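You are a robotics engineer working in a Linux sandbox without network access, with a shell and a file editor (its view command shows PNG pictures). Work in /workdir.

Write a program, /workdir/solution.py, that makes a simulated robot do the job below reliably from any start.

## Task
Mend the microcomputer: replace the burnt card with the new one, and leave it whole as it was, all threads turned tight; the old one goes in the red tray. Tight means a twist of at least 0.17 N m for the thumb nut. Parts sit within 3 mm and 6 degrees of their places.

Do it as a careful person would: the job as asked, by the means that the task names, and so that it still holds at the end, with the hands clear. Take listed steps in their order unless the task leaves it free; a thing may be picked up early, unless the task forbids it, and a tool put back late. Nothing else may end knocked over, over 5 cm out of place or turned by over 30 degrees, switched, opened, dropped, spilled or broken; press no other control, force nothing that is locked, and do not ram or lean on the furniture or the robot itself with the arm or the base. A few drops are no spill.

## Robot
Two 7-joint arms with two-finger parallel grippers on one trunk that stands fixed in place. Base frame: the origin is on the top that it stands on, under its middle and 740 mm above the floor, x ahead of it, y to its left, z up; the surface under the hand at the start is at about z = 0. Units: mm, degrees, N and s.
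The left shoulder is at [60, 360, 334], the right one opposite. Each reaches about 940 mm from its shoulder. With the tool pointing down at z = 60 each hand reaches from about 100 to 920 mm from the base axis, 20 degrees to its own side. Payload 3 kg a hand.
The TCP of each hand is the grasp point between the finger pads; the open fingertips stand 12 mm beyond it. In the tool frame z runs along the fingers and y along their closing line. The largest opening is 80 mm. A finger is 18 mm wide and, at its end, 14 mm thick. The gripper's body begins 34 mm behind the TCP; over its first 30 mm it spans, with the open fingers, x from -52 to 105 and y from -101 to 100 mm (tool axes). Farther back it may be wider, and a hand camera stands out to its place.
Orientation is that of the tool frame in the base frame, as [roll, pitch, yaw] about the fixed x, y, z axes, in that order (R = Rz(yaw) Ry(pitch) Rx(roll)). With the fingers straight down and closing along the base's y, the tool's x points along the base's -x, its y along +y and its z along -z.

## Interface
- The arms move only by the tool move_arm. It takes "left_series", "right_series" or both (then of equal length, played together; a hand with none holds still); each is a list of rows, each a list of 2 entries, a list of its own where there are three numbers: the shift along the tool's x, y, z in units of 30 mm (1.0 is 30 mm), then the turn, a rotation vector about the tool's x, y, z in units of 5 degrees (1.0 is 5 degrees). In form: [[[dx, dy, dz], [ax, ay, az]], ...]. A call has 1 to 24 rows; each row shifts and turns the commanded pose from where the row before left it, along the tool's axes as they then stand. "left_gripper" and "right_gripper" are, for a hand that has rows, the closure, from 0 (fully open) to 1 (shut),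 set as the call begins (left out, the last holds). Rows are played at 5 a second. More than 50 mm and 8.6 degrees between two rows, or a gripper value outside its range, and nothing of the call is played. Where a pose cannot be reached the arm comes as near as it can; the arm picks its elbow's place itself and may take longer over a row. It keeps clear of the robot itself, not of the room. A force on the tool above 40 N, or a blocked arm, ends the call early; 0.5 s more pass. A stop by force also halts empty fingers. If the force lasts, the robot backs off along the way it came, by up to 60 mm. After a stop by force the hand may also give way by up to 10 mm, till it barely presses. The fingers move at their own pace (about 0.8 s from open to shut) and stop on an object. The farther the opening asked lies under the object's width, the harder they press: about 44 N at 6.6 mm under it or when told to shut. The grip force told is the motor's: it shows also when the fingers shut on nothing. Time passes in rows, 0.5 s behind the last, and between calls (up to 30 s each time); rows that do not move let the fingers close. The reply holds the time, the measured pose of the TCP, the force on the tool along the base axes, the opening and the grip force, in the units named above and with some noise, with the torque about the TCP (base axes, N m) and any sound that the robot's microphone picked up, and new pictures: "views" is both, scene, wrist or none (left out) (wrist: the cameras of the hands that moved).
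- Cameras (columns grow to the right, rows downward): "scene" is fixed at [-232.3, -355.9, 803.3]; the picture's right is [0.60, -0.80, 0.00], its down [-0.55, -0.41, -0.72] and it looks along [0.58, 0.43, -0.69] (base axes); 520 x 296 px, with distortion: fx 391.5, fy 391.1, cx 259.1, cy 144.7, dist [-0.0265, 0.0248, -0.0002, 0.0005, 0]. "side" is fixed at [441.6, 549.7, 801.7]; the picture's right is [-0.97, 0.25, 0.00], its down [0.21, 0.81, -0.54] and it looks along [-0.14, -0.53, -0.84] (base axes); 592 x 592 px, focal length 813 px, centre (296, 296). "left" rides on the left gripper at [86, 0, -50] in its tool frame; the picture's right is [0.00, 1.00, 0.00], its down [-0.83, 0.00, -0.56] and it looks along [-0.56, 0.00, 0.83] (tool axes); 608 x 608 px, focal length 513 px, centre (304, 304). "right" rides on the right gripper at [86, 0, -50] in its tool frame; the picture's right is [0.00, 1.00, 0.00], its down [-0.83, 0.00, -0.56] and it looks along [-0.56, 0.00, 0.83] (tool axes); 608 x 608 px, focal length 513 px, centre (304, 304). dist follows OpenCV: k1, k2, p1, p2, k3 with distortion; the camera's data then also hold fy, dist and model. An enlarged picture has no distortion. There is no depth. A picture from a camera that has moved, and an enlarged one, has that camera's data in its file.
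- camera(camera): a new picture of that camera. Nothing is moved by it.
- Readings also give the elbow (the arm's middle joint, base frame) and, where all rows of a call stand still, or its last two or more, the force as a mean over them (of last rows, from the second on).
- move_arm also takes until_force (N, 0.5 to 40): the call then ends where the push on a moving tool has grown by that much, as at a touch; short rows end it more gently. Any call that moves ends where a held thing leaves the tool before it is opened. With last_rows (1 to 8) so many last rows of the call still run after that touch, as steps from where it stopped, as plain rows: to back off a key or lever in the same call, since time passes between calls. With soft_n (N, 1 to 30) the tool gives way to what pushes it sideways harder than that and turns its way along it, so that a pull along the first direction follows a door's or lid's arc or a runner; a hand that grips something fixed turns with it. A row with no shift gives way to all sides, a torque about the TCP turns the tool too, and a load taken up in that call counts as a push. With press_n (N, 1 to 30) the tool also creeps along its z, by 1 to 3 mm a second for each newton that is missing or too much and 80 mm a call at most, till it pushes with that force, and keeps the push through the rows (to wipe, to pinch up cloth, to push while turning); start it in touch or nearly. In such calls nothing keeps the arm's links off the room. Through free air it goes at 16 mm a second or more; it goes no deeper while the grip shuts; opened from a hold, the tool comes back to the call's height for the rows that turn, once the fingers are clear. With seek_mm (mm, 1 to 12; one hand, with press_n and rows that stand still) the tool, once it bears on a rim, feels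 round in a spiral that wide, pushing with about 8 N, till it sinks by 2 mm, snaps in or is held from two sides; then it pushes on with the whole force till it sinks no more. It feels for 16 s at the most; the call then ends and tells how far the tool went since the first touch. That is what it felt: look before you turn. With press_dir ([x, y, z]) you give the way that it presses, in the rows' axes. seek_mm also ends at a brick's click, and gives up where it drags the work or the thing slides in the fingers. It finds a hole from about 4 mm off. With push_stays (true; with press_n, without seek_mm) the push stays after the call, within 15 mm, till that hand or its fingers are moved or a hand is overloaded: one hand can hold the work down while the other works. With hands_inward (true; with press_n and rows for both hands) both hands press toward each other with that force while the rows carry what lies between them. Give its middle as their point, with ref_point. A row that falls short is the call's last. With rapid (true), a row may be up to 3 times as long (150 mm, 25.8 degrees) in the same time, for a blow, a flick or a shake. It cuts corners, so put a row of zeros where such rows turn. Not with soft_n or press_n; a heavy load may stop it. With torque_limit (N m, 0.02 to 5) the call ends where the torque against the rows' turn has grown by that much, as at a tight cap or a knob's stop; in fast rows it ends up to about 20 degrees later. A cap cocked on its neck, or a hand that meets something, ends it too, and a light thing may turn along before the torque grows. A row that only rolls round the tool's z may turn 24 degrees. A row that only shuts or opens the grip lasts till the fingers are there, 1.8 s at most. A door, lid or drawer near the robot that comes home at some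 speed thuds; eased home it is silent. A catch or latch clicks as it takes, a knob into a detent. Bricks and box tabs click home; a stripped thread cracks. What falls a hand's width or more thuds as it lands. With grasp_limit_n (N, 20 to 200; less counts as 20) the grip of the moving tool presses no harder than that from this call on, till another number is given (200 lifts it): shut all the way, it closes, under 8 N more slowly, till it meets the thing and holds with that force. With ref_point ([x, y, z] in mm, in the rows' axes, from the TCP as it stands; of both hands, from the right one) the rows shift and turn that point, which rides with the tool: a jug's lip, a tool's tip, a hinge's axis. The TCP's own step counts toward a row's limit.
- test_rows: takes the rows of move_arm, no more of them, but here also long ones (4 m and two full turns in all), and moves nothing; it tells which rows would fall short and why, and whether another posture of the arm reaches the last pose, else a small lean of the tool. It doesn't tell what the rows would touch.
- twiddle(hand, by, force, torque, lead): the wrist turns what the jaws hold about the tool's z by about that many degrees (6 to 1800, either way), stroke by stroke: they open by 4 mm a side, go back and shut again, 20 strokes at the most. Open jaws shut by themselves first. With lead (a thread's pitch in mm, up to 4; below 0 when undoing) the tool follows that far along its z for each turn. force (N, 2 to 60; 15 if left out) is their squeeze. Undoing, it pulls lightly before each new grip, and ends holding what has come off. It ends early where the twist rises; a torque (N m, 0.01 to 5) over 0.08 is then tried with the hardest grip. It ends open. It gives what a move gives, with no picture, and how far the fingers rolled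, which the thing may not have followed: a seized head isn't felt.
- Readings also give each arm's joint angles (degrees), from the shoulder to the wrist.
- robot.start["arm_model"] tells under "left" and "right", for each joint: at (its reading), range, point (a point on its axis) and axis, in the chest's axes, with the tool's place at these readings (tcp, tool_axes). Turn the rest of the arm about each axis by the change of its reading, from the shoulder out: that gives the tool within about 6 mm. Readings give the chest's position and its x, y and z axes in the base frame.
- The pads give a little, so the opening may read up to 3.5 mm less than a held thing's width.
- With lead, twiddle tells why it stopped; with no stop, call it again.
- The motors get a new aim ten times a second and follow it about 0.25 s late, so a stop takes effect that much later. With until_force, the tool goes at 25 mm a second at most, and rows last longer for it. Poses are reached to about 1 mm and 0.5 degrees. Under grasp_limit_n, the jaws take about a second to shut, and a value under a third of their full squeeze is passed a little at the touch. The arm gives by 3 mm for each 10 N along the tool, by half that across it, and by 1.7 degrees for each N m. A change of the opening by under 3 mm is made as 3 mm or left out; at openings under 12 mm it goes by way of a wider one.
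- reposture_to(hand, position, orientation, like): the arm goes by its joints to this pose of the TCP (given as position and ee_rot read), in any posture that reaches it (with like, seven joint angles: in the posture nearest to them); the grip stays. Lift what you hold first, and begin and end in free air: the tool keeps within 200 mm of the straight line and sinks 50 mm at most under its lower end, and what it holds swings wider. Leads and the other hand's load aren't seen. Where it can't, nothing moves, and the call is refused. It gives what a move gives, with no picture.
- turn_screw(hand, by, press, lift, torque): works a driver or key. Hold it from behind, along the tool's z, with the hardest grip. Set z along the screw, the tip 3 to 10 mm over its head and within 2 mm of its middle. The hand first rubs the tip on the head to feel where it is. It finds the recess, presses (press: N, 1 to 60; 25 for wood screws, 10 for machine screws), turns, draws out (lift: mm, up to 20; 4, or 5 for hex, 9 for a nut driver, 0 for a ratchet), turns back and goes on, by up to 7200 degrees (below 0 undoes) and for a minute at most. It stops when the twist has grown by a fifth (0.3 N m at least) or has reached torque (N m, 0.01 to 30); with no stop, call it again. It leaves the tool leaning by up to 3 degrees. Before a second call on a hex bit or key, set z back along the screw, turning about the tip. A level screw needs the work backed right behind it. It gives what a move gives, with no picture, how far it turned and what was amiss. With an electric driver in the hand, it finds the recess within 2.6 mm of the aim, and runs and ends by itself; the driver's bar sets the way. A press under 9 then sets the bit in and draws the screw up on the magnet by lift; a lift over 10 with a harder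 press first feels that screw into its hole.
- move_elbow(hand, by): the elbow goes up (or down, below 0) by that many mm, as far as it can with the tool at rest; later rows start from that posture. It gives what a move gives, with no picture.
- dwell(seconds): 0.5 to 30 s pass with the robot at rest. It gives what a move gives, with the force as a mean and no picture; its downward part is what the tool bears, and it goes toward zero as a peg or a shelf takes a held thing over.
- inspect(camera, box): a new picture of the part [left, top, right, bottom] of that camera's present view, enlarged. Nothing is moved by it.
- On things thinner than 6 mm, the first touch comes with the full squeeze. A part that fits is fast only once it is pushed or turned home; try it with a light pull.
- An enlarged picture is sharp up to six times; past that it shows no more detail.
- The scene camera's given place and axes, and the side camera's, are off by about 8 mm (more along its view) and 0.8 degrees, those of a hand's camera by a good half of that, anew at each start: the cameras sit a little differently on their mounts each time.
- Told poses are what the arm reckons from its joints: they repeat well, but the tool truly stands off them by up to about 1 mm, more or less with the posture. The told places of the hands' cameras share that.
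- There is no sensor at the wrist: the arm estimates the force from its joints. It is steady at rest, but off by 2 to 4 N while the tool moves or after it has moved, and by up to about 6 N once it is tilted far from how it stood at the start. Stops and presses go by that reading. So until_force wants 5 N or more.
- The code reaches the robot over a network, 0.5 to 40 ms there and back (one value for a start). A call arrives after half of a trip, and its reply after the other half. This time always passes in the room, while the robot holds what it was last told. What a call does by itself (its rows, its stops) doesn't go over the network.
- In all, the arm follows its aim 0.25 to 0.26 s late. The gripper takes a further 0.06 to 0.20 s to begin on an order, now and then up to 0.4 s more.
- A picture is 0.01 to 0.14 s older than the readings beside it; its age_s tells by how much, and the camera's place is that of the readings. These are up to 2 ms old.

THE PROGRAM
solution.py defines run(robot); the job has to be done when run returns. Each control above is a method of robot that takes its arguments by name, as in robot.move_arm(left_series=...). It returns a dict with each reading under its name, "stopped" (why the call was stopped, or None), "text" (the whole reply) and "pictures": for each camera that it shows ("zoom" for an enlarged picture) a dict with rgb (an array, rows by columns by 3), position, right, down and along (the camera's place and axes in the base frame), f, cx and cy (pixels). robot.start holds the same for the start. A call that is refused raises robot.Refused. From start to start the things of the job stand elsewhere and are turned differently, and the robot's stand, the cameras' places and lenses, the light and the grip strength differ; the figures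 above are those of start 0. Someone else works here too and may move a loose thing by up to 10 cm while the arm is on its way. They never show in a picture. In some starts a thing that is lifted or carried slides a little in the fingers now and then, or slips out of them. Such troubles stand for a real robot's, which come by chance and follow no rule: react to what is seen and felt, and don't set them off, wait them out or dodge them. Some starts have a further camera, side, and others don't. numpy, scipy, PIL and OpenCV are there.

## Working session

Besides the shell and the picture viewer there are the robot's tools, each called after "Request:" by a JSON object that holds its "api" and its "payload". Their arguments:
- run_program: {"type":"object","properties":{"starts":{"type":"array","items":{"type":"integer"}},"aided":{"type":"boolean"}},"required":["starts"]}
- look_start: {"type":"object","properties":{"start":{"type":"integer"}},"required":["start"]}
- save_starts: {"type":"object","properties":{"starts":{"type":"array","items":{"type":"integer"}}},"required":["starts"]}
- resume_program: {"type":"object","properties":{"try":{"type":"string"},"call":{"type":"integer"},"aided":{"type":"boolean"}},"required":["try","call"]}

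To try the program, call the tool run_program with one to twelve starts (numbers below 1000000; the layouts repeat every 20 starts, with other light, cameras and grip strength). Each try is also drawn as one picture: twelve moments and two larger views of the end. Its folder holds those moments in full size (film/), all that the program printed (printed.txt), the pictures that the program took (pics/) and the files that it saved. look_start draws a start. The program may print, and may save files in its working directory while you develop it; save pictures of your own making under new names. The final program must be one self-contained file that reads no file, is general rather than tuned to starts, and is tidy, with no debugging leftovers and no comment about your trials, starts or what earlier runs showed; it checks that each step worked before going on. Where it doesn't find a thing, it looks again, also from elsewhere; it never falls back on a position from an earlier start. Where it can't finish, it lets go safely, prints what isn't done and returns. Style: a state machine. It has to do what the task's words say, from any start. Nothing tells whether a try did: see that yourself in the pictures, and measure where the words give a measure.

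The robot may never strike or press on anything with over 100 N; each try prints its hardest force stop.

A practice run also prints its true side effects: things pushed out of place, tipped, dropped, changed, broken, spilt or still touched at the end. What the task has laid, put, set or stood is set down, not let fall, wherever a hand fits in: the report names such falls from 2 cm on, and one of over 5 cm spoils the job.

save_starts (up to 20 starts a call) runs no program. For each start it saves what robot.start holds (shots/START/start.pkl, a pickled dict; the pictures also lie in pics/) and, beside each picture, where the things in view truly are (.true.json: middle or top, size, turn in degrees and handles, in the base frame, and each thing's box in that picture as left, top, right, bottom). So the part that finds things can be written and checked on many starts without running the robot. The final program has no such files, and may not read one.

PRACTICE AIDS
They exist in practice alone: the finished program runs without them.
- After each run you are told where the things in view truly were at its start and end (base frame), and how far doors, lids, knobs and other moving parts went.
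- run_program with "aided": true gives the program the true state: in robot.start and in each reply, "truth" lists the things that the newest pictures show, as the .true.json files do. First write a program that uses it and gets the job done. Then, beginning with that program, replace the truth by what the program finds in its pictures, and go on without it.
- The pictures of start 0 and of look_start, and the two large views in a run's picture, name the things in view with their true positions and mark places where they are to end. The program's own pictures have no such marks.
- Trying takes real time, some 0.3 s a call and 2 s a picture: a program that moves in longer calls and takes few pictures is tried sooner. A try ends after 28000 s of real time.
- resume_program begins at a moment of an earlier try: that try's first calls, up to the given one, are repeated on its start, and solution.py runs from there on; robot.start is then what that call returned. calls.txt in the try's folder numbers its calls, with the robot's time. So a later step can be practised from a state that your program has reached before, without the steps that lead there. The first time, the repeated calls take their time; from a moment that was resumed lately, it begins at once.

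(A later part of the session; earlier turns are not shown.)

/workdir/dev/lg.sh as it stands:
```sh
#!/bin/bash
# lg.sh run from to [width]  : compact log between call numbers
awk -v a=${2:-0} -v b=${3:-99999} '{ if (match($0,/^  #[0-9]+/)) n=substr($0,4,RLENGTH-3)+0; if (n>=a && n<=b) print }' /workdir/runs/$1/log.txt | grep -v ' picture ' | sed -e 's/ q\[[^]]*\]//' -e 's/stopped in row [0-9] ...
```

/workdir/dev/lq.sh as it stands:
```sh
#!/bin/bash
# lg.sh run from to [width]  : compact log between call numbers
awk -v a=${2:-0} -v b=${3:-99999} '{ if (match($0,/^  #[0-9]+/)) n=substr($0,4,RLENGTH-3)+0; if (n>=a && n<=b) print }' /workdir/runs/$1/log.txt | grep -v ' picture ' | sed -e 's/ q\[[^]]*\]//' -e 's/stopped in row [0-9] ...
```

Request:
{"api": "run_program", "payload": {"starts": [158,161,142,143,144,145,146,147,148,149,150,151]}}

```text
start 158: the program ran to its end; ended at 2152 s after 981 calls; force stops 0; side effects: none; picture: runs/030_start158/film.png
truly, at the start (base frame, mm): cage lid middle [230.0, 90.0, 115.0], turned -90.0 degrees; processor card middle [230.0, 132.0, 66.0], turned -90.0 degrees; new card middle [102.0, 117.0, 41.0], turned -128.0 degrees; program card middle [230.0, 76.0, 66.0], turned -90.0 degrees; serial card middle [230.0, 48.0, 66.0], turned -90.0 degrees; thumb nut middle [230.0, 162.0, 114.0], turned -90.0 degrees; thumb nut middle [230.0, 18.0, 114.0], turned -90.0 degrees; burnt card middle [230.0, 104.0, 66.0], turned -90.0 degrees; red tray top [263.0, -102.0, 4.0], turned 118.0 degrees; leaflet middle [515.0, 185.0, 133.0], turned -85.0 degrees; white rig board middle [373.0, -260.0, 11.0], turned -88.0 degrees; leaflet middle [590.0, -420.0, 133.0], turned -90.0 degrees; red tray middle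 [263.0, -102.0, 13.0], turned -62.0 degrees; red rig board middle [283.0, -260.0, 11.0], turned -93.0 degrees; nylon spacer middle [211.0, -207.0, 8.0], turned -90.0 degrees
truly, at the end (base frame, mm): cage lid middle [323.0, 159.0, 14.0], turned -66.0 degrees; processor card middle [229.0, 132.0, 66.0], turned -89.0 degrees; new card middle [102.0, 117.0, 41.0], turned -128.0 degrees; program card middle [229.0, 76.0, 66.0], turned -89.0 degrees; serial card middle [230.0, 48.0, 66.0], turned -89.0 degrees; thumb nut middle [292.0, 246.0, 9.0], turned -58.0 degrees; thumb nut middle [355.0, -28.0, 9.0], turned -30.0 degrees; burnt card middle [229.0, 104.0, 66.0], turned -89.0 degrees; red tray top [263.0, -102.0, 4.0], turned 118.0 degrees; pink chip case middle [217.0, -954.0, 10.0], turned -95.0 degrees; white kit box left side middle [108.0, -1032.0, 2.0], turned to 0.0 degrees (shut 90.0, open 0.0); black cartridge middle [220.0, -876.0, 9.0], turned -84.0 degrees; white kit box left back ear middle [203.0, -1032.0, 2.0], turned to 0.0 degrees (shut 90.0, open 0.0); white kit box left front ear middle [10.0, -1032.0, 2.0], turned to -0.0 degrees (shut 90.0, open 0.0); teal t-shirt middle [255.0, 790.0, 24.0], its own corners (two of the hem, then the upper outer ends) [[271.0, 781.0, 28.0], [63.0, 824.0, 2.0], [185.0, 892.0, 1.0], [266.0, 888.0, 69.0]], the middle of its top edge [187.0, 943.0, 24.0], 21% lying open; white kit box middle [108.0, -1140.0, 2.0], turned -90.0 degrees
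truly, parts that move: white kit box left side turns from 90 (shut) to 0 (open) degrees: 0 at the start, 0 to 0 on the way, 0 at the end; white kit box left front ear turns from 90 (shut) to 0 (open) degrees: -0 at the start, -0 to -0 on the way, -0 at the end; white kit box left lid wing turns from 90 (shut) to 0 (open) degrees: 0 at the start, 0 to 0 on the way, 0 at the end; white kit box left back ear turns from 90 (shut) to 0 (open) degrees: 0 at the start, 0 to 0 on the way, 0 at the end
put the lid aside: the lid slipped out of the fingers
put the lid aside: the fingers missed the lid
put the lid aside: the lid cannot be found
put the lid aside: the fingers missed the lid
put the lid aside: the left hand did not get where it was sent
put the lid aside: the right hand did not get where it was sent
put the lid aside: the lid cannot be found
Not done: put the lid aside; pull the burnt card; lay the burnt card in the tray; put the new card in its slot; press the new card home; put the lid on; set the right nut on its stud; tighten the right nut; set the left nut on its stud; tighten the left nut; take the hands away

start 161: the program ran to its end; ended at 354 s after 197 calls; force stops 0; side effects: none; picture: runs/030_start161/film.png
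truly, at the start (base frame, mm): cage lid middle [180.0, 40.0, 115.0], turned -90.0 degrees; processor card middle [180.0, 82.0, 66.0], turned -90.0 degrees; new card middle [89.0, 186.0, 41.0], turned -96.0 degrees; program card middle [180.0, 26.0, 66.0], turned -90.0 degrees; serial card middle [180.0, -2.0, 66.0], turned -90.0 degrees; thumb nut middle [180.0, 112.0, 114.0], turned -90.0 degrees; thumb nut middle [180.0, -32.0, 114.0], turned -90.0 degrees; burnt card middle [180.0, 54.0, 66.0], turned -90.0 degrees; red tray top [114.0, -157.0, 4.0], turned 69.0 degrees; leaflet middle [444.0, 163.0, 133.0], turned -86.0 degrees; leaflet middle [540.0, -470.0, 133.0], turned -90.0 degrees; white rig board middle [323.0, -310.0, 11.0], turned -88.0 degrees
truly, at the end (base frame, mm): cage lid middle [180.0, 40.0, 115.0], turned -90.0 degrees; processor card middle [180.0, 82.0, 66.0], turned -90.0 degrees; new card middle [89.0, 186.0, 41.0], turned -96.0 degrees; program card middle [180.0, 26.0, 66.0], turned -90.0 degrees; serial card middle [180.0, -2.0, 66.0], turned -90.0 degrees; thumb nut middle [245.0, 197.0, 9.0], turned -47.0 degrees; thumb nut middle [260.0, -107.0, 9.0], turned -154.0 degrees; burnt card middle [180.0, 54.0, 66.0], turned -90.0 degrees; red tray top [114.0, -157.0, 4.0], turned 69.0 degrees; black cartridge middle [170.0, -926.0, 9.0], turned -84.0 degrees; pink chip case middle [167.0, -1004.0, 10.0], turned -95.0 degrees; white kit box left back ear middle [154.0, -1082.0, 2.0], turned to 0.0 degrees (shut 90.0, open 0.0); white kit box left side middle [59.0, -1082.0, 2.0], turned to 0.0 degrees (shut 90.0, open 0.0); teal t-shirt middle [205.0, 740.0, 24.0], its own corners (two of the hem, then the upper outer ends) [[220.0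, 731.0, 28.0], [13.0, 774.0, 2.0], [135.0, 842.0, 1.0], [215.0, 838.0, 69.0]], the middle of its top edge [137.0, 893.0, 24.0], 21% lying open; white kit box left lid wing middle [248.0, -1092.0, 2.0], turned to 0.0 degrees (shut 90.0, open 0.0); white kit box left front ear middle [-39.0, -1082.0, 2.0], turned to -0.0 degrees (shut 90.0, open 0.0)
truly, parts that move: white kit box left back ear turns from 90 (shut) to 0 (open) degrees: 0 at the start, 0 to 0 on the way, 0 at the end; white kit box left side turns from 90 (shut) to 0 (open) degrees: 0 at the start, 0 to 0 on the way, 0 at the end; white kit box left lid wing turns from 90 (shut) to 0 (open) degrees: 0 at the start, 0 to 0 on the way, 0 at the end; white kit box left front ear turns from 90 (shut) to 0 (open) degrees: -0 at the start, -0 to -0 on the way, -0 at the end
put the lid aside: the lid slipped out of the fingers
put the lid aside: there is no room for the lid
put the lid aside: there is no room for the lid
Not done: put the lid aside; pull the burnt card; lay the burnt card in the tray; put the new card in its slot; press the new card home; put the lid on; set the right nut on its stud; tighten the right nut; set the left nut on its stud; tighten the left nut; take the hands away

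start 142: the program ran to its end; ended at 756 s after 436 calls; force stops 0; side effects: none; picture: runs/030_start142/film.png
truly, at the start (base frame, mm): cage lid middle [280.0, 90.0, 115.0], turned -90.0 degrees; processor card middle [280.0, 132.0, 66.0], turned -90.0 degrees; new card middle [241.0, 236.0, 41.0], turned -92.0 degrees; program card middle [280.0, 76.0, 66.0], turned -90.0 degrees; serial card middle [280.0, 48.0, 66.0], turned -90.0 degrees; thumb nut middle [280.0, 162.0, 114.0], turned -90.0 degrees; thumb nut middle [280.0, 18.0, 114.0], turned -90.0 degrees; burnt card middle [280.0, 104.0, 66.0], turned -90.0 degrees; red tray top [213.0, -75.0, 4.0], turned 79.0 degrees; leaflet middle [616.0, 37.0, 133.0], turned -100.0 degrees; white rig board middle [423.0, -260.0, 11.0], turned -88.0 degrees; red rig board middle [333.0, -260.0, 11.0], turned -93.0 degrees; card cage middle [280.0, 90.0, 58.0], turned -90.0 degrees; nylon spacer middle [261.0, -207.0, 8.0], turned -90.0 degrees; leaflet middle [640.0, -420.0, 133.0], turned -90.0 degrees; red tray middle [213.0, -75.0, 13.0], turned -101.0 degrees
truly, at the end (base frame, mm): cage lid middle [278.0, 88.0, 115.0], turned -89.0 degrees; processor card middle [278.0, 130.0, 66.0], turned -89.0 degrees; new card middle [278.0, 102.0, 66.0], turned -89.0 degrees; program card middle [279.0, 74.0, 66.0], turned -89.0 degrees; serial card middle [279.0, 46.0, 66.0], turned -89.0 degrees; thumb nut middle [277.0, 161.0, 114.0], turned 109.0 degrees; thumb nut middle [280.0, 17.0, 114.0], turned -166.0 degrees; burnt card middle [216.0, -60.0, 9.0], turned 76.0 degrees; red tray top [213.0, -75.0, 4.0], turned 79.0 degrees; white kit box left side middle [158.0, -1032.0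, 2.0], turned to 0.0 degrees (shut 90.0, open 0.0); white kit box left front ear middle [60.0, -1032.0, 2.0], turned to -0.0 degrees (shut 90.0, open 0.0); pink chip case middle [267.0, -954.0, 10.0], turned -95.0 degrees; black cartridge middle [270.0, -876.0, 9.0], turned -84.0 degrees; white kit box left back ear middle [253.0, -1032.0, 2.0], turned to 0.0 degrees (shut 90.0, open 0.0); white kit box middle [158.0, -1140.0, 2.0], turned -90.0 degrees; white kit box front wall middle [63.0, -1140.0, 2.0], turned to -0.0 degrees (shut 90.0, open 0.0)
truly, parts that move: white kit box left side turns from 90 (shut) to 0 (open) degrees: 0 at the start, 0 to 0 on the way, 0 at the end; white kit box left front ear turns from 90 (shut) to 0 (open) degrees: -0 at the start, -0 to -0 on the way, -0 at the end; white kit box left back ear turns from 90 (shut) to 0 (open) degrees: 0 at the start, 0 to 0 on the way, 0 at the end; white kit box front wall turns from 90 (shut) to 0 (open) degrees: -0 at the start, -0 to -0 on the way, -0 at the end
The microcomputer is mended.

start 143: the program ran to its end; ended at 816 s after 463 calls; force stops 0; side effects: none; picture: runs/030_start143/film.png
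truly, at the start (base frame, mm): cage lid middle [230.0, -10.0, 115.0], turned -90.0 degrees; processor card middle [230.0, 32.0, 66.0], turned -90.0 degrees; new card middle [178.0, 128.0, 41.0], turned -95.0 degrees; program card middle [230.0, -24.0, 66.0], turned -90.0 degrees; serial card middle [230.0, -52.0, 66.0], turned -90.0 degrees; thumb nut middle [230.0, 62.0, 114.0], turned -90.0 degrees; thumb nut middle [230.0, -82.0, 114.0], turned -90.0 degrees; burnt card middle [230.0, 4.0, 66.0], turned -90.0 degrees; red tray top [195.0, -215.0, 4.0], turned 98.0 degrees; leaflet middle [570.0, 14.0, 133.0], turned -84.0 degrees; white rig board middle [373.0, -360.0, 11.0], turned -88.0 degrees; leaflet middle [590.0, -520.0, 133.0], turned -90.0 degrees; red rig board middle [283.0, -360.0, 11.0], turned -93.0 degrees; nylon spacer middle [211.0, -307.0, 8.0], turned -90.0 degrees; rig base middle [305.0, -520.0, 48.0], turned -90.0 degrees; nylon spacer middle [207.0, -350.0, 8.0], turned -90.0 degrees
truly, at the end (base frame, mm): cage lid middle [231.0, -12.0, 115.0], turned -90.0 degrees; processor card middle [230.0, 31.0, 66.0], turned -90.0 degrees; new card middle [230.0, 3.0, 66.0], turned -90.0 degrees; program card middle [231.0, -25.0, 66.0], turned -90.0 degrees; serial card middle [231.0, -53.0, 66.0], turned -90.0 degrees; thumb nut middle [230.0, 61.0, 114.0], turned 116.0 degrees; thumb nut middle [231.0, -83.0, 114.0], turned -79.0 degrees; burnt card middle [201.0, -226.0, 7.0], turned -62.0 degrees; red tray top [195.0, -215.0, 4.0], turned 98.0 degrees; black cartridge middle [220.0, -976.0, 9.0], turned -84.0 degrees; pink chip case middle [217.0, -1054.0, 10.0], turned -95.0 degrees; white kit box left side middle [109.0, -1132.0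, 2.0], turned to 0.0 degrees (shut 90.0, open 0.0); white kit box left back ear middle [204.0, -1132.0, 2.0], turned to 0.0 degrees (shut 90.0, open 0.0)
truly, parts that move: white kit box left side turns from 90 (shut) to 0 (open) degrees: 0 at the start, 0 to 0 on the way, 0 at the end; white kit box left back ear turns from 90 (shut) to 0 (open) degrees: 0 at the start, 0 to 0 on the way, 0 at the end
set the left nut on its stud: the left nut slipped out of the fingers
The microcomputer is mended.

start 144: the program ran to its end; ended at 557 s after 311 calls; force stops 0; side effects: none; picture: runs/030_start144/film.png
truly, at the start (base frame, mm): cage lid middle [280.0, -10.0, 115.0], turned -90.0 degrees; processor card middle [280.0, 32.0, 66.0], turned -90.0 degrees; new card middle [180.0, 170.0, 41.0], turned -76.0 degrees; program card middle [280.0, -24.0, 66.0], turned -90.0 degrees; serial card middle [280.0, -52.0, 66.0], turned -90.0 degrees; thumb nut middle [280.0, 62.0, 114.0], turned -90.0 degrees; thumb nut middle [280.0, -82.0, 114.0], turned -90.0 degrees; burnt card middle [280.0, 4.0, 66.0], turned -90.0 degrees; white rig board middle [423.0, -360.0, 11.0], turned -88.0 degrees; leaflet middle [525.0, 114.0, 133.0], turned -106.0 degrees; red rig board middle [333.0, -360.0, 11.0], turned -93.0 degrees; leaflet middle [640.0, -520.0, 133.0], turned -90.0 degrees; nylon spacer middle [261.0, -307.0, 8.0], turned -90.0 degrees; nylon spacer middle [257.0, -350.0, 8.0], turned -90.0 degrees; nylon spacer middle [261.0, -393.0, 8.0], turned -90.0 degrees; rig base middle [355.0, -520.0, 48.0], turned -90.0 degrees
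truly, at the end (base frame, mm): cage lid middle [279.0, -10.0, 115.0], turned -90.0 degrees; processor card middle [280.0, 32.0, 66.0], turned -90.0 degrees; new card middle [280.0, 4.0, 66.0], turned -90.0 degrees; program card middle [280.0, -24.0, 66.0], turned -90.0 degrees; serial card middle [280.0, -52.0, 66.0], turned -90.0 degrees; thumb nut middle [293.0, 164.0, 9.0], turned -126.0 degrees; thumb nut middle [194.0, -44.0, 9.0], turned -51.0 degrees; burnt card middle [236.0, -202.0, 7.0], turned -58.0 degrees; red tray top [230.0, -189.0, 4.0], turned 70.0 degrees; black cartridge middle [270.0, -976.0, 9.0], turned -84.0 degrees; pink chip case middle [267.0, -1054.0, 10.0], turned -95.0 degrees; white kit box left side middle [158.0, -1132.0, 2.0], turned to 0.0 degrees (shut 90.0, open 0.0); white kit box left front ear middle [60.0, -1132.0, 2.0], turned to -0.0 degrees (shut 90.0, open 0.0)
truly, parts that move: white kit box left side turns from 90 (shut) to 0 (open) degrees: 0 at the start, 0 to 0 on the way, 0 at the end; white kit box left front ear turns from 90 (shut) to 0 (open) degrees: -0 at the start, -0 to -0 on the way, -0 at the end
set the right nut on its stud: the right nut is not where it was
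set the right nut on its stud: the right nut is not where it was
set the right nut on its stud: there is no way to take the right nut
set the right nut on its stud: there is no way to take the right nut
Not done: set the right nut on its stud; tighten the right nut; set the left nut on its stud; tighten the left nut; take the hands away

start 145: the program ran to its end; ended at 749 s after 431 calls; force stops 0; side effects: none; picture: runs/030_start145/film.png
truly, at the start (base frame, mm): cage lid middle [230.0, -10.0, 115.0], turned -90.0 degrees; processor card middle [230.0, 32.0, 66.0], turned -90.0 degrees; new card middle [195.0, 158.0, 41.0], turned -74.0 degrees; program card middle [230.0, -24.0, 66.0], turned -90.0 degrees; serial card middle [230.0, -52.0, 66.0], turned -90.0 degrees; thumb nut middle [230.0, 62.0, 114.0], turned -90.0 degrees; thumb nut middle [230.0, -82.0, 114.0], turned -90.0 degrees; burnt card middle [230.0, 4.0, 66.0], turned -90.0 degrees; red tray top [259.0, -207.0, 4.0], turned 124.0 degrees; leaflet middle [590.0, -520.0, 133.0], turned -90.0 degrees; leaflet middle [544.0, 1.0, 133.0], turned -86.0 degrees; white rig board middle [373.0, -360.0, 11.0], turned -88.0 degrees
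truly, at the end (base frame, mm): cage lid middle [229.0, -12.0, 115.0], turned -92.0 degrees; processor card middle [231.0, 31.0, 66.0], turned -92.0 degrees; new card middle [230.0, 3.0, 66.0], turned -92.0 degrees; program card middle [229.0, -25.0, 66.0], turned -92.0 degrees; serial card middle [228.0, -53.0, 66.0], turned -92.0 degrees; thumb nut middle [232.0, 61.0, 114.0], turned 138.0 degrees; thumb nut middle [228.0, -83.0, 114.0], turned -78.0 degrees; burnt card middle [251.0, -218.0, 7.0], turned -126.0 degrees; red tray top [260.0, -208.0, 4.0], turned 124.0 degrees; black cartridge middle [220.0, -976.0, 9.0], turned -84.0 degrees; pink chip case middle [217.0, -1054.0, 10.0], turned -95.0 degrees; white kit box left side middle [109.0, -1132.0, 2.0], turned to 0.0 degrees (shut 90.0, open 0.0); white kit box left back ear middle [204.0, -1132.0, 2.0], turned to 0.0 degrees (shut 90.0, open 0.0)
truly, parts that move: white kit box left side turns from 90 (shut) to 0 (open) degrees: 0 at the start, 0 to 0 on the way, 0 at the end; white kit box left back ear turns from 90 (shut) to 0 (open) degrees: 0 at the start, 0 to 0 on the way, 0 at the end
The microcomputer is mended.

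start 146: the program ran to its end; ended at 806 s after 461 calls; force stops 0; side effects: none; picture: runs/030_start146/film.png
truly, at the start (base frame, mm): cage lid middle [280.0, -10.0, 115.0], turned -90.0 degrees; new card middle [157.0, 144.0, 41.0], turned -77.0 degrees; thumb nut middle [280.0, 62.0, 114.0], turned -90.0 degrees; thumb nut middle [280.0, -82.0, 114.0], turned -90.0 degrees; red tray top [324.0, -213.0, 4.0], turned 91.0 degrees; leaflet middle [602.0, -50.0, 133.0], turned -102.0 degrees; leaflet middle [640.0, -520.0, 133.0], turned -90.0 degrees; white rig board middle [423.0, -360.0, 11.0], turned -88.0 degrees; red rig board middle [333.0, -360.0, 11.0], turned -93.0 degrees; rig base middle [355.0, -520.0, 48.0], turned -90.0 degrees; red tray middle [324.0, -213.0, 13.0], turned -89.0 degrees; nylon spacer middle [261.0, -393.0, 8.0], turned -90.0 degrees; nylon spacer middle [261.0, -307.0, 8.0], turned -90.0 degrees; nylon spacer middle [257.0, -350.0, 8.0], turned -90.0 degrees
truly, at the end (base frame, mm): cage lid middle [278.0, -12.0, 115.0], turned -89.0 degrees; new card middle [278.0, 3.0, 66.0], turned -89.0 degrees; program card middle [278.0, -25.0, 66.0], turned -89.0 degrees; serial card middle [279.0, -53.0, 66.0], turned -89.0 degrees; thumb nut middle [277.0, 61.0, 114.0], turned 146.0 degrees; thumb nut middle [279.0, -83.0, 114.0], turned 146.0 degrees; burnt card middle [319.0, -224.0, 7.0], turned -106.0 degrees; red tray top [324.0, -213.0, 4.0], turned 91.0 degrees; black cartridge middle [270.0, -976.0, 9.0], turned -84.0 degrees; pink chip case middle [267.0, -1054.0, 10.0], turned -95.0 degrees; white kit box left side middle [159.0, -1132.0, 2.0], turned to 0.0 degrees (shut 90.0, open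 0.0); white kit box left front ear middle [61.0, -1132.0, 2.0], turned to -0.0 degrees (shut 90.0, open 0.0)
truly, parts that move: white kit box left side turns from 90 (shut) to 0 (open) degrees: 0 at the start, 0 to 0 on the way, 0 at the end; white kit box left front ear turns from 90 (shut) to 0 (open) degrees: -0 at the start, -0 to -0 on the way, -0 at the end
set the right nut on its stud: the right nut is not where it was
set the right nut on its stud: the right nut slipped out of the fingers
The microcomputer is mended.

start 147: the program ran to its end; ended at 2145 s after 1200 calls; force stops 0; side effects: cage memory is still touched; picture: runs/030_start147/film.png
truly, at the start (base frame, mm): cage lid middle [280.0, 90.0, 115.0], turned -90.0 degrees; processor card middle [280.0, 132.0, 66.0], turned -90.0 degrees; new card middle [156.0, 141.0, 41.0], turned -102.0 degrees; program card middle [280.0, 76.0, 66.0], turned -90.0 degrees; serial card middle [280.0, 48.0, 66.0], turned -90.0 degrees; thumb nut middle [280.0, 162.0, 114.0], turned -90.0 degrees; thumb nut middle [280.0, 18.0, 114.0], turned -90.0 degrees; burnt card middle [280.0, 104.0, 66.0], turned -90.0 degrees; red tray top [249.0, -94.0, 4.0], turned 98.0 degrees; leaflet middle [637.0, 73.0, 133.0], turned -92.0 degrees; leaflet middle [640.0, -420.0, 133.0], turned -90.0 degrees; white rig board middle [423.0, -260.0, 11.0], turned -88.0 degrees; red rig board middle [333.0, -260.0, 11.0], turned -93.0 degrees; card cage middle [280.0, 90.0, 58.0], turned -90.0 degrees
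truly, at the end (base frame, mm): cage lid middle [404.0, 340.0, 13.0], turned -45.0 degrees; processor card middle [279.0, 133.0, 66.0], turned -90.0 degrees; new card middle [293.0, 445.0, 50.0], turned 173.0 degrees; program card middle [279.0, 77.0, 66.0], turned -90.0 degrees; serial card middle [279.0, 49.0, 66.0], turned -90.0 degrees; thumb nut middle [341.0, 245.0, 9.0], turned -59.0 degrees; thumb nut middle [372.0, -43.0, 9.0], turned -89.0 degrees; burnt card middle [238.0, -100.0, 7.0], turned -141.0 degrees; red tray top [249.0, -94.0, 4.0], turned 98.0 degrees; card stand middle [157.0, 141.0, 22.0], turned -102.0 degrees; card cage middle [279.0, 91.0, 58.0], turned -90.0 degrees; teal t-shirt middle [305.0, 790.0, 24.0], its own corners (two of the hem, then the upper outer ends) [[320.0, 781.0, 28.0], [113.0, 824.0, 2.0], [235.0, 893.0, 1.0], [315.0, 888.0, 69.0]], the middle of its top edge [237.0, 943.0, 24.0], 21% lying open; white kit box left side middle [159.0, -1032.0, 2.0], turned to 0.0 degrees (shut 90.0, open 0.0); white kit box left front ear middle [61.0, -1032.0, 2.0], turned to -0.0 degrees (shut 90.0, open 0.0); pink chip case middle [267.0, -954.0, 10.0], turned -95.0 degrees; black cartridge middle [270.0, -876.0, 9.0], turned -84.0 degrees
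truly, parts that move: white kit box left side turns from 90 (shut) to 0 (open) degrees: 0 at the start, 0 to 0 on the way, 0 at the end; white kit box left back ear turns from 90 (shut) to 0 (open) degrees: 0 at the start, 0 to 0 on the way, 0 at the end; white kit box left front ear turns from 90 (shut) to 0 (open) degrees: -0 at the start, -0 to -0 on the way, -0 at the end
put the new card in its slot: the new card cannot be got into a good grip
put the new card in its slot: the new card cannot be got into a good grip
put the new card in its slot: the new card is not where it was
CRASH RuntimeError('call limit')

start 148: the program ran to its end; ended at 789 s after 451 calls; force stops 0; side effects: none; picture: runs/030_start148/film.png
truly, at the start (base frame, mm): cage lid middle [230.0, -60.0, 115.0], turned -90.0 degrees; new card middle [139.0, 103.0, 41.0], turned -106.0 degrees; program card middle [230.0, -74.0, 66.0], turned -90.0 degrees; thumb nut middle [230.0, 12.0, 114.0], turned -90.0 degrees; thumb nut middle [230.0, -132.0, 114.0], turned -90.0 degrees; burnt card middle [230.0, -46.0, 66.0], turned -90.0 degrees; leaflet middle [590.0, -570.0, 133.0], turned -90.0 degrees; leaflet middle [494.0, -38.0, 133.0], turned -104.0 degrees; white rig board middle [373.0, -410.0, 11.0], turned -88.0 degrees; red rig board middle [283.0, -410.0, 11.0], turned -93.0 degrees; rig base middle [305.0, -570.0, 48.0], turned -90.0 degrees; nylon spacer middle [211.0, -443.0, 8.0], turned -90.0 degrees; nylon spacer middle [207.0, -400.0, 8.0], turned -90.0 degrees; nylon spacer middle [211.0, -357.0, 8.0], turned -90.0 degrees; nylon spacer middle [207.0, -486.0, 8.0], turned -90.0 degrees; brass thumb nut middle [209.0, -541.0, 9.0], turned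 -90.0 degrees
truly, at the end (base frame, mm): cage lid middle [228.0, -59.0, 115.0], turned -90.0 degrees; new card middle [228.0, -45.0, 66.0], turned -90.0 degrees; program card middle [228.0, -73.0, 66.0], turned -90.0 degrees; serial card middle [228.0, -101.0, 66.0], turned -90.0 degrees; thumb nut middle [228.0, 13.0, 114.0], turned -150.0 degrees; thumb nut middle [228.0, -131.0, 114.0], turned -135.0 degrees; burnt card middle [210.0, -240.0, 9.0], turned -72.0 degrees; black cartridge middle [220.0, -1026.0, 9.0], turned -84.0 degrees; pink chip case middle [217.0, -1104.0, 10.0], turned -95.0 degrees
set the left nut on its stud: the left nut slipped out of the fingers
The microcomputer is mended.

start 149: the program ran to its end; ended at 838 s after 458 calls; force stops 0; side effects: none; picture: runs/030_start149/film.png
truly, at the start (base frame, mm): cage lid middle [180.0, 40.0, 115.0], turned -90.0 degrees; processor card middle [180.0, 82.0, 66.0], turned -90.0 degrees; new card middle [198.0, 198.0, 41.0], turned -109.0 degrees; program card middle [180.0, 26.0, 66.0], turned -90.0 degrees; serial card middle [180.0, -2.0, 66.0], turned -90.0 degrees; thumb nut middle [180.0, 112.0, 114.0], turned -90.0 degrees; thumb nut middle [180.0, -32.0, 114.0], turned -90.0 degrees; burnt card middle [180.0, 54.0, 66.0], turned -90.0 degrees; red tray top [161.0, -127.0, 4.0], turned 100.0 degrees; leaflet middle [426.0, 9.0, 133.0], turned -94.0 degrees; card stand middle [198.0, 198.0, 22.0], turned -109.0 degrees; white rig board middle [323.0, -310.0, 11.0], turned -88.0 degrees; leaflet middle [540.0, -470.0, 133.0], turned -90.0 degrees
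truly, at the end (base frame, mm): cage lid middle [178.0, 42.0, 115.0], turned -91.0 degrees; processor card middle [179.0, 84.0, 66.0], turned -91.0 degrees; new card middle [178.0, 56.0, 66.0], turned -91.0 degrees; program card middle [178.0, 28.0, 66.0], turned -91.0 degrees; serial card middle [178.0, 0.0, 66.0], turned -91.0 degrees; thumb nut middle [179.0, 114.0, 114.0], turned -163.0 degrees; thumb nut middle [177.0, -30.0, 114.0], turned 52.0 degrees; burnt card middle [169.0, -143.0, 7.0], turned -70.0 degrees; red tray top [161.0, -127.0, 4.0], turned 100.0 degrees; black cartridge middle [170.0, -926.0, 9.0], turned -84.0 degrees; pink chip case middle [167.0, -1004.0, 10.0], turned -95.0 degrees; white kit box left back ear middle [154.0, -1082.0, 2.0], turned to 0.0 degrees (shut 90.0, open 0.0); white kit box left side middle [59.0, -1082.0, 2.0], turned to 0.0 degrees (shut 90.0, open 0.0); teal t-shirt middle [205.0, 740.0, 24.0], its own corners (two of the hem, then the upper outer ends) [[220.0, 731.0, 28.0], [13.0, 774.0, 2.0], [135.0, 842.0, 1.0], [215.0, 838.0, 69.0]], the middle of its top edge [137.0, 893.0, 24.0], 21% lying open; white kit box left lid wing middle [248.0, -1092.0, 2.0], turned to 0.0 degrees (shut 90.0, open 0.0); white kit box left front ear middle [-39.0, -1082.0, 2.0], turned to -0.0 degrees (shut 90.0, open 0.0)
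truly, parts that move: white kit box left back ear turns from 90 (shut) to 0 (open) degrees: 0 at the start, 0 to 0 on the way, 0 at the end; white kit box left side turns from 90 (shut) to 0 (open) degrees: 0 at the start, 0 to 0 on the way, 0 at the end; white kit box left lid wing turns from 90 (shut) to 0 (open) degrees: 0 at the start, 0 to 0 on the way, 0 at the end; white kit box left front ear turns from 90 (shut) to 0 (open) degrees: -0 at the start, -0 to -0 on the way, -0 at the end
The microcomputer is mended.

start 150: the program ran to its end; ended at 444 s after 248 calls; force stops 0; side effects: none; picture: runs/030_start150/film.png
truly, at the start (base frame, mm): cage lid middle [280.0, 90.0, 115.0], turned -90.0 degrees; processor card middle [280.0, 132.0, 66.0], turned -90.0 degrees; new card middle [144.0, 150.0, 41.0], turned -61.0 degrees; program card middle [280.0, 76.0, 66.0], turned -90.0 degrees; serial card middle [280.0, 48.0, 66.0], turned -90.0 degrees; thumb nut middle [280.0, 162.0, 114.0], turned -90.0 degrees; thumb nut middle [280.0, 18.0, 114.0], turned -90.0 degrees; burnt card middle [280.0, 104.0, 66.0], turned -90.0 degrees; red tray top [174.0, -77.0, 4.0], turned 93.0 degrees; leaflet middle [527.0, 119.0, 133.0], turned -86.0 degrees; white rig board middle [423.0, -260.0, 11.0], turned -88.0 degrees; red rig board middle [333.0, -260.0, 11.0], turned -93.0 degrees; leaflet middle [640.0, -420.0, 133.0], turned -90.0 degrees; card cage middle [280.0, 90.0, 58.0], turned -90.0 degrees; nylon spacer middle [261.0, -207.0, 8.0], turned -90.0 degrees
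truly, at the end (base frame, mm): cage lid middle [317.0, 296.0, 13.0], turned -66.0 degrees; processor card middle [280.0, 132.0, 66.0], turned -90.0 degrees; new card middle [144.0, 150.0, 41.0], turned -61.0 degrees; program card middle [280.0, 76.0, 66.0], turned -90.0 degrees; serial card middle [280.0, 48.0, 66.0], turned -90.0 degrees; thumb nut middle [267.0, 258.0, 9.0], turned -40.0 degrees; thumb nut middle [308.0, -62.0, 9.0], turned 97.0 degrees; burnt card middle [280.0, 104.0, 66.0], turned -90.0 degrees; red tray top [174.0, -77.0, 4.0], turned 93.0 degrees; white kit box left side middle [159.0, -1032.0, 2.0], turned to 0.0 degrees (shut 90.0, open 0.0); white kit box left front ear middle [61.0, -1032.0, 2.0], turned to -0.0 degrees (shut 90.0, open 0.0); pink chip case middle [267.0, -954.0, 10.0], turned -95.0 degrees; black cartridge middle [270.0, -876.0, 9.0], turned -84.0 degrees; white kit box left back ear middle [254.0, -1032.0, 2.0], turned to 0.0 degrees (shut 90.0, open 0.0); white kit box front wall middle [63.0, -1140.0, 2.0], turned to -0.0 degrees (shut 90.0, open 0.0); white kit box middle [159.0, -1140.0, 2.0], turned -90.0 degrees
truly, parts that move: white kit box left side turns from 90 (shut) to 0 (open) degrees: 0 at the start, 0 to 0 on the way, 0 at the end; white kit box left front ear turns from 90 (shut) to 0 (open) degrees: -0 at the start, -0 to -0 on the way, -0 at the end; white kit box left back ear turns from 90 (shut) to 0 (open) degrees: 0 at the start, 0 to 0 on the way, 0 at the end; white kit box front wall turns from 90 (shut) to 0 (open) degrees: -0 at the start, -0 to -0 on the way, -0 at the end
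put the lid aside: the lid slipped out of the fingers
put the lid aside: there is no room for the lid
put the lid aside: there is no room for the lid
Not done: put the lid aside; pull the burnt card; lay the burnt card in the tray; put the new card in its slot; press the new card home; put the lid on; set the right nut on its stud; tighten the right nut; set the left nut on its stud; tighten the left nut; take the hands away

start 151: the program ran to its end; ended at 753 s after 432 calls; force stops 0; side effects: none; picture: runs/030_start151/film.png
truly, at the start (base frame, mm): cage lid middle [280.0, -10.0, 115.0], turned -90.0 degrees; processor card middle [280.0, 32.0, 66.0], turned -90.0 degrees; new card middle [309.0, 138.0, 41.0], turned -113.0 degrees; program card middle [280.0, -24.0, 66.0], turned -90.0 degrees; serial card middle [280.0, -52.0, 66.0], turned -90.0 degrees; thumb nut middle [280.0, 62.0, 114.0], turned -90.0 degrees; thumb nut middle [280.0, -82.0, 114.0], turned -90.0 degrees; burnt card middle [280.0, 4.0, 66.0], turned -90.0 degrees; leaflet middle [549.0, -6.0, 133.0], turned -102.0 degrees; white rig board middle [423.0, -360.0, 11.0], turned -88.0 degrees; red tray middle [306.0, -196.0, 13.0], turned -83.0 degrees; leaflet middle [640.0, -520.0, 133.0], turned -90.0 degrees
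truly, at the end (base frame, mm): cage lid middle [278.0, -11.0, 115.0], turned -91.0 degrees; processor card middle [279.0, 32.0, 66.0], turned -91.0 degrees; new card middle [278.0, 4.0, 66.0], turned -91.0 degrees; program card middle [278.0, -24.0, 66.0], turned -91.0 degrees; serial card middle [277.0, -52.0, 66.0], turned -91.0 degrees; thumb nut middle [279.0, 62.0, 114.0], turned -94.0 degrees; thumb nut middle [277.0, -82.0, 114.0], turned -7.0 degrees; burnt card middle [299.0, -207.0, 7.0], turned -121.0 degrees; red tray top [306.0, -196.0, 4.0], turned 97.0 degrees; black cartridge middle [270.0, -976.0, 9.0], turned -84.0 degrees; pink chip case middle [267.0, -1054.0, 10.0], turned -95.0 degrees; white kit box left side middle [158.0, -1132.0, 2.0], turned to 0.0 degrees (shut 90.0, open 0.0); white kit box left front ear middle [60.0, -1132.0, 2.0], turned to -0.0 degrees (shut 90.0, open 0.0)
truly, parts that move: white kit box left side turns from 90 (shut) to 0 (open) degrees: 0 at the start, 0 to 0 on the way, 0 at the end; white kit box left front ear turns from 90 (shut) to 0 (open) degrees: -0 at the start, -0 to -0 on the way, -0 at the end
The microcomputer is mended.
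```

```bash
cd /workdir/dev; grep -n "STATE\|TROUBLE" ../runs/030_start161/log.txt | tail -22 | cut -c1-120; n=$(grep "STATE put the lid aside" ../runs/030_start161/log.txt | head -1 | awk '{print $NF}'); ./lq.sh 030_start161 $n 200 170 | head -70
```

```text
263:STATE put the lid aside call 172
300:TROUBLE put the lid aside there is no room for the lid
306:STATE put the lid aside call 187
308:TROUBLE put the lid aside there is no room for the lid
314:STATE put the lid aside call 189
316:TROUBLE put the lid aside there is no room for the lid
322:STATE put the lid aside call 191
324:TROUBLE put the lid aside there is no room for the lid
325:STATE put the lid aside call 191
327:TROUBLE put the lid aside there is no room for the lid
328:STATE put the lid aside call 191
330:TROUBLE put the lid aside there is no room for the lid
331:STATE put the lid aside call 191
333:TROUBLE put the lid aside there is no room for the lid
334:STATE put the lid aside call 191
336:TROUBLE put the lid aside there is no room for the lid
337:STATE put the lid aside call 191
339:TROUBLE put the lid aside there is no room for the lid
340:STATE put the lid aside call 191
342:TROUBLE put the lid aside there is no room for the lid
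343:STATE put the lid aside call 191
345:TROUBLE put the lid aside there is no room for the lid
AT left nut [245.9 197.1   8.8] yaw -44.9 tilt 0.0
STATE put the left nut aside call 156
grip right 7.8 tight 3 [245.95 197.15 18.28 | 180 0 -75]
STATE put the lid aside call 156
grip left 0.4 tight 0 [179.96 39.53 120 | 180 0 89.95]
grip left 0.4 tight 0 [179.96 39.53 120 | 180 0 89.95]
#157 t273.1 R go<rise<travel p[243.2 193.8 150.3] y225.2 F[-1.1, 0.0, 2.1] T0.12 w35.7 
#158 t277.0 R travel<withdraw<use p[180.1 39.3 360.1] y89.6 F[0.2, -0.4, 1.2] T0.05 w35.7 
#159 t279.8 R swing<stand_by<withdraw p[440.4 -360.2 399.6] y-0.3 F[-1.4, 0.6, 0.0] T0.1 w35.7 
#160 t283.1 R swing<stand_by<withdraw p[111.7 -947.7 399.8] y-85.1 F[-0.4, -1.2, 1.8] T0.13 w35.7 
#161 t286.2 L swing<use<take p[439.5 359.2 399.7] y-0.1 F[-1.0, 0.2, 1.2] T0.05 w36.1 
#162 t288.9 L swing<use<take p[179.6 39.9 359.9] y-90.3 F[0.5, -0.2, 0.6] T0.1 w36.1 
#163 t290.6 L travel<take<park p[179.7 38.9 165.3] y-89.8 F[-1.2, 0.8, 2.4] T0.16 w33.1 
AT lid [180.1  40.3 115.7] yaw -0.4 tilt 0.0
#165 t291.9 L go<approach<grasp p[180.1 40.0 154.9] y-90.3 F[-1.4, 0.0, 2.5] T0.16 w33.1 
#166 t293.6 L feel<approach<grasp p[179.8 40.1 125.9] y-90.3 F[-0.6, -0.8, -0.6] T0.15 w33.1 
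#167 t294.9 L feel<approach<grasp p[180.1 41.1 120.3] y-90.6 F[0.4, -0.1, 1.8] T0.13 w33.1 
#168 t295.8 L shut<grasp<take p[179.7 40.6 120.3] y-90.6 F[-0.2, -0.3, 1.1] T0.14 w13.7 
#169 t297.7 L feel<lift<take p[179.9 40.3 136.8] y-90.6 F[-0.9, -0.9, -0.2] T-0.07 w13.7 
hold [0.57 0.42 15.59 | 179.65 -0.25 90.26] lean 0.3 share 0.94
AT lid [180.4  40.9 131.7] yaw -0.9 tilt 0.2
spot [436 596 0 | 0 0 -90]
routes [ 409.  372.  962. 1074. 1367. 1346. 1175.  391.  367.  414.  329. 1247. 1406. 1383. 1133.  367.  416.]
#171 t299.0 L go<rise<travel p[179.8 40.9 159.7] y-90.6 F[-1.4, 0.4, 0.8] T0.05 w0.0 the held thing left the tool; the commanded pose is now the measured one
TROUBLE put the lid aside the lid slipped out of the fingers
#172 t301.3 L feel<back_off p[179.7 40.6 205.3] y-90.6 F[0.5, 0.9, -0.6] T-0.06 w0.0 
STATE put the lid aside call 172
#173 t302.3 L travel<views_of<locate p[180.6 45.0 266.1] y-100.2 F[-0.5, -0.1, 0.2] T0.09 w78.3 
#175 t304.9 L travel<views_of<locate p[184.0 41.7 267.7] y-180.2 F[-0.2, 1.2, 1.7] T0.06 w80.2 
#176 t305.7 L raise_elbow<travel<views_of p[184.2 41.8 267.7] y-180.0 F[-0.1, 1.2, 1.8] T0.05 w80.2 left hand out of reach, approached as far as the arm can: row 1
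examine lid [180.25  41.52 117.  ] 1.49 [179.68 39.88 105.37 | 0.25 -0.14 -0.40]
AT lid [179.7  39.9 115.9] yaw -0.4 tilt 0.0
grip left 0.4 tight 0 [179.68 39.88 120.37 | 180 0 89.60]
grip left 0.4 tight 0 [179.68 39.88 120.37 | 180 0 89.60]
#178 t312.9 L travel<take<park p[180.2 38.8 165.0] y-90.2 F[-0.6, 1.3, 0.9] T0.15 w33.8 
AT lid [180.1  39.9 115.3] yaw -0.4 tilt 0.0
#180 t314.2 L go<approach<grasp p[179.7 40.9 154.7] y-90.2 F[-1.2, 0.6, 0.9] T0.08 w33.8 
#181 t315.9 L feel<approach<grasp p[180.6 38.7 126.0] y-90.7 F[-1.9, -0.4, 0.7] T0.09 w33.8 
#182 t317.5 L feel<approach<grasp p[179.9 40.1 120.1] y-90.7 F[-2.0, 1.4, 3.0] T0.17 w33.8 
#183 t318.6 L shut<grasp<take p[179.9 40.1 120.1] y-90.2 F[-2.1, 1.6, 3.3] T0.18 w13.7 
#184 t320.5 L feel<lift<take p[180.4 39.9 135.7] y-90.2 F[-1.9, 0.4, -0.4] T-0.09 w13.7 
hold [-0 0.57 15.30 | -179.93 0.26 90.36] lean -0.1 share 0.94
AT lid [180.9  39.9 130.9] yaw -0.6 tilt 0.4
spot None
TROUBLE put the lid aside there is no room for the lid
#186 t323.9 L feel<lift<back_off p[180.0 40.1 152.5] y-90.2 F[-2.7, -0.8, -1.6] T-0.06 w13.7 
hold [-0.31 0.56 15.57 | -179.94 0.28 90.33] lean -0.1 share 0.98
AT lid [180.5  39.8 147.4] yaw -0.5 tilt 0.3
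STATE put the lid aside call 187
spot None
TROUBLE put the lid aside there is no room for the lid
#188 t326.9 L feel<lift<back_off p[180.3 40.0 168.4] y-90.2 F[-3.2, 0.2, -0.5] T-0.06 w13.7 
hold [0.03 0.34 15.13 | -179.87 0.25 90.38] lean -0.1 share 0.94
AT lid [180.5  40.  163.8] yaw -0.6 tilt 0.4
STATE put the lid aside call 189
spot None
TROUBLE put the lid aside there is no room for the lid
#190 t330.1 L feel<lift<back_off p[180.1 40.3 184.9] y-90.2 F[-0.2, 1.0, -0.1] T0.04 w13.7 
hold [0.21 0.42 15.29 | -179.88 0.27 90.33] lean -0.1 share 0.97
AT lid [180.4  40.5 180.1] yaw -0.5 tilt 0.3
STATE put the lid aside call 191
spot None
TROUBLE put the lid aside there is no room for the lid
STATE put the lid aside call 191
spot None
TROUBLE put the lid aside there is no room for the lid
STATE put the lid aside call 191
spot None
TROUBLE put the lid aside there is no room for the lid
STATE put the lid aside call 191
```

```bash
cd /workdir/dev; n=$(grep "STATE put the lid aside" ../runs/030_start150/log.txt | head -1 | awk '{print $NF}'); ./lq.sh 030_start150 $n 215 170 | head -80
```

```text
AT left nut [310.6 261.7   8.6] yaw -45.1 tilt 0.0
STATE put the left nut aside call 157
grip right 2.1 tight 0 [310.64 261.74 18.13 | 180 0 45]
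STATE put the lid aside call 157
grip left 0.1 tight 0 [280.47 90.39 120 | 180 0 90.56]
grip left 0.1 tight 0 [280.47 90.39 120 | 180 0 90.56]
#158 t283.8 R go<rise<travel p[307.5 258.2 150.5] y225.0 F[0.8, -0.6, 2.0] T0.16 w35.5 
#159 t287.7 R travel<withdraw<use p[279.5 91.2 360.5] y90.3 F[0.9, 1.0, 0.2] T0.11 w35.5 
#160 t290.3 R swing<stand_by<withdraw p[439.9 -360.6 400.3] y0.1 F[2.5, 0.3, 1.1] T0.02 w35.5 
#161 t293.4 R swing<stand_by<withdraw p[111.6 -947.4 399.6] y-85.0 F[0.5, 0.2, 1.5] T0.07 w35.5 
#162 t296.5 L swing<use<take p[439.7 359.8 399.8] y0.1 F[-1.7, -1.4, 1.6] T0.18 w36.3 
#163 t298.7 L swing<use<take p[280.4 90.3 360.0] y-89.4 F[0.7, -0.7, 1.3] T-0.04 w36.3 
#164 t300.4 L travel<take<park p[280.4 91.0 165.0] y-89.4 F[2.0, -0.8, 2.0] T0.03 w33.3 
AT lid [279.4  91.3 115.6] yaw 0.1 tilt 0.0
#166 t301.5 L go<approach<grasp p[279.2 91.4 155.4] y-89.9 F[-1.0, -0.3, 1.4] T-0.07 w33.3 
#167 t303.2 L feel<approach<grasp p[279.2 91.0 125.4] y-89.9 F[0.8, -1.4, 1.9] T0.02 w33.3 
#168 t304.5 L feel<approach<grasp p[279.5 92.2 120.6] y-90.3 F[0.4, -1.6, 2.6] T0.04 w33.3 
#169 t305.7 L shut<grasp<take p[279.5 92.3 120.5] y-90.3 F[-0.5, -1.4, 4.1] T0.04 w13.8 
#170 t307.6 L feel<lift<take p[279.2 91.9 136.5] y-90.3 F[0.0, -1.7, 1.7] T-0.05 w13.8 
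hold [-0.96 0.07 15.43 | -179.82 0.04 89.77] lean -0.2 share 0.96
AT lid [279.2  90.9 131.6] yaw -0.1 tilt 0.1
spot [340 452 0 | 0 0 -60]
#172 t308.7 L go<rise<travel p[278.9 91.7 159.6] y-90.3 F[-0.3, -1.7, -0.1] T-0.13 w13.8 
#173 t310.9 L travel<touch_bench<put_down p[370.0 291.6 131.4] y-73.4 F[-0.8, -2.0, 2.5] T-0.14 w0.0 the held thing left the tool; the commanded pose is now the measured 
TROUBLE put the lid aside the lid slipped out of the fingers
#174 t313.2 L feel<back_off p[370.2 292.3 176.5] y-73.4 F[-0.7, 0.5, 1.1] T-0.22 w0.0 
STATE put the lid aside call 174
#175 t314.6 L travel<views_of<locate p[378.5 242.7 157.3] y-80.1 F[1.6, -0.7, 1.3] T0.22 w80.0 
#177 t316.6 L travel<views_of<locate p[377.4 331.9 157.9] y-100.2 F[-2.0, -2.1, 2.0] T-0.07 w80.0 
#178 t317.6 L raise_elbow<travel<views_of p[377.9 332.8 158.3] y-100.0 F[-1.4, -1.9, 1.6] T-0.28 w80.0 left hand out of reach, approached as far as the arm can: row 1
examine lid [370.27 290.54  15.  ] 1.47 [360.25 256.93 2.53 | 0.08 -0 13.02]
AT lid [360.2 256.9  13. ] yaw 13.0 tilt 0.0
drag right 87.6 [360.25 256.93 39.83 | -180 0 -160] [304.71 299.54 39.83 | -180 0 -140]
#180 t325.3 L travel<withdraw<use p[281.1 90.0 360.6] y-89.1 F[0.2, -0.5, 0.4] T0.01 w80.0 
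#181 t326.1 L raise_elbow<travel<withdraw p[281.3 90.1 360.3] y-89.2 F[0.0, -0.8, 0.7] T0.01 w80.0 left hand out of reach, approached as far as the arm can: row 1
#182 t327.9 L swing<stand_by<withdraw p[440.4 360.4 400.1] y0.0 F[1.2, -2.0, 2.4] T-0.03 w80.0 
#183 t331.2 L swing<stand_by<withdraw p[111.2 947.6 399.7] y85.0 F[-1.0, -1.2, 0.7] T-0.16 w80.0 
#184 t334.4 R swing<use<drag p[439.7 -359.4 399.9] y-0.3 F[1.2, -3.2, 1.1] T0.16 w35.5 
#185 t337.1 R swing<use<drag p[279.6 90.8 359.7] y90.8 F[1.0, -0.5, 0.4] T-0.1 w35.5 
#186 t339.6 R travel<drag<take p[361.1 256.5 149.8] y19.7 F[-0.2, -3.0, -0.1] T0.13 w11.6 
#187 t340.9 R go<travel<drag p[361.1 257.1 85.8] y19.9 F[1.8, 0.0, 2.5] T0.03 w11.6 
#188 t343.0 R feel<drag<take p[360.3 256.4 47.8] y19.9 F[0.5, -0.2, 3.6] T0.07 w11.6 
#189 t346.1 R feel<drag<take p[360.7 257.2 37.1] y19.9 F[-0.3, -0.8, 3.3] T0.16 w11.6 TOUCH
#190 t351.5 R drag<take<park p[303.9 299.3 36.9] y40.3 F[1.2, -3.9, 5.9] T0.03 w11.7 
#191 t352.8 R go<drag<take p[304.0 298.9 80.7] y40.2 F[-2.2, 0.4, -0.8] T0.03 w11.6 
#192 t353.8 R go<rise<travel p[304.3 298.8 150.3] y40.2 F[1.8, 0.8, -1.1] T0.09 w11.6 
#193 t356.1 R travel<views_of<locate p[311.5 258.3 149.8] y100.5 F[0.0, 0.3, 0.6] T0.08 w80.0 
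#194 t356.9 R go<travel<views_of p[313.0 257.3 146.5] y99.8 F[-0.3, -1.2, 1.0] T0.09 w80.0 
#196 t357.6 R go<rise<travel p[312.5 257.5 149.8] y99.8 F[0.4, -1.2, -1.0] T0.01 w80.0 
#197 t359.8 R travel<views_of<locate p[345.1 284.8 150.4] y159.8 F[-0.8, -3.0, 1.9] T0.1 w80.0 
#198 t361.1 R raise_elbow<travel<views_of p[344.2 285.3 149.9] y159.6 F[1.0, -1.2, 1.4] T0.14 w80.0 right hand out of reach, approached as far as the arm can: row 1
#199 t361.8 R go<travel<views_of p[344.6 285.1 146.6] y160.0 F[-1.1, -1.1, 0.8] T0.23 w80.0 
examine lid [304.71 299.54   2.53] 1.48 [324.80 286.41 2.60 | -0.02 -0.06 21.66]
AT lid [324.8 286.4  13.1] yaw 21.7 tilt 0.0
grip right 78.7 tight 70 [324.80 286.41 17.60 | 180 0 -68.34]
drag right 49.0 [307.87 326.54 24.10 | 180 20 -80] [279.95 338.16 24.10 | 180 20 -60]
#201 t369.1 R go<rise<travel p[344.9 285.0 150.1] y160.0 F[-0.5, -1.2, -1.1] T0.21 w80.0 
#202 t371.2 R travel<drag<take p[307.8 325.8 150.2] y99.9 F[0.4, -0.3, 1.0] T0.07 w12.0 
#203 t372.8 R go<travel<drag p[308.5 327.3 68.4] y100.2 F[1.5, -1.0, 2.9] T0.1 w12.0 
#204 t374.9 R feel<drag<take p[307.3 325.8 32.8] y100.3 F[1.7, -2.0, 2.7] T0.19 w12.0 
#205 t378.9 R feel<drag<take p[307.8 326.2 17.7] y99.7 F[0.2, 0.5, 2.6] T0.08 w12.0 TOUCH
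#206 t381.8 R drag<take<park p[279.4 337.7 17.2] y119.8 F[4.8, -1.8, 4.1] T0.3 w11.9 
#207 t382.9 R go<drag<take p[279.3 337.3 60.7] y119.7 F[1.5, 1.3, 1.1] T0.12 w12.0 
#208 t384.1 R go<rise<travel p[279.6 337.0 150.2] y119.7 F[1.3, -0.8, 0.8] T0.15 w12.0 
#209 t385.4 R travel<views_of<locate p[317.3 265.2 150.2] y100.1 F[-0.7, 1.3, 0.1] T0.03 w80.0 
#210 t386.1 R go<travel<views_of p[316.8 264.8 146.4] y100.2 F[1.3, 0.0, 2.2] T0.2 w80.0 
#212 t386.9 R go<rise<travel p[317.1 264.8 150.1] y100.1 F[0.5, 1.3, 0.1] T0.11 w80.0 
#213 t389.2 R travel<views_of<locate p[312.8 305.5 152.4] y160.0 F[0.9, -1.3, 2.5] T0.19 w80.0 
examine lid [309.58 306.24   2.6 ] 1.51 [316.20 296.90 2.48 | -0.04 -0.13 24.21]
AT lid [316.2 296.9  13. ] yaw 24.2 tilt 0.0
grip right 20.9 tight 10 [316.20 296.90 17.48 | 180 0 -65.79]
#215 t395.2 R travel<take<park p[315.5 296.2 150.0] y114.0 F[0.2, 0.1, 1.6] T0.08 w34.0 
```

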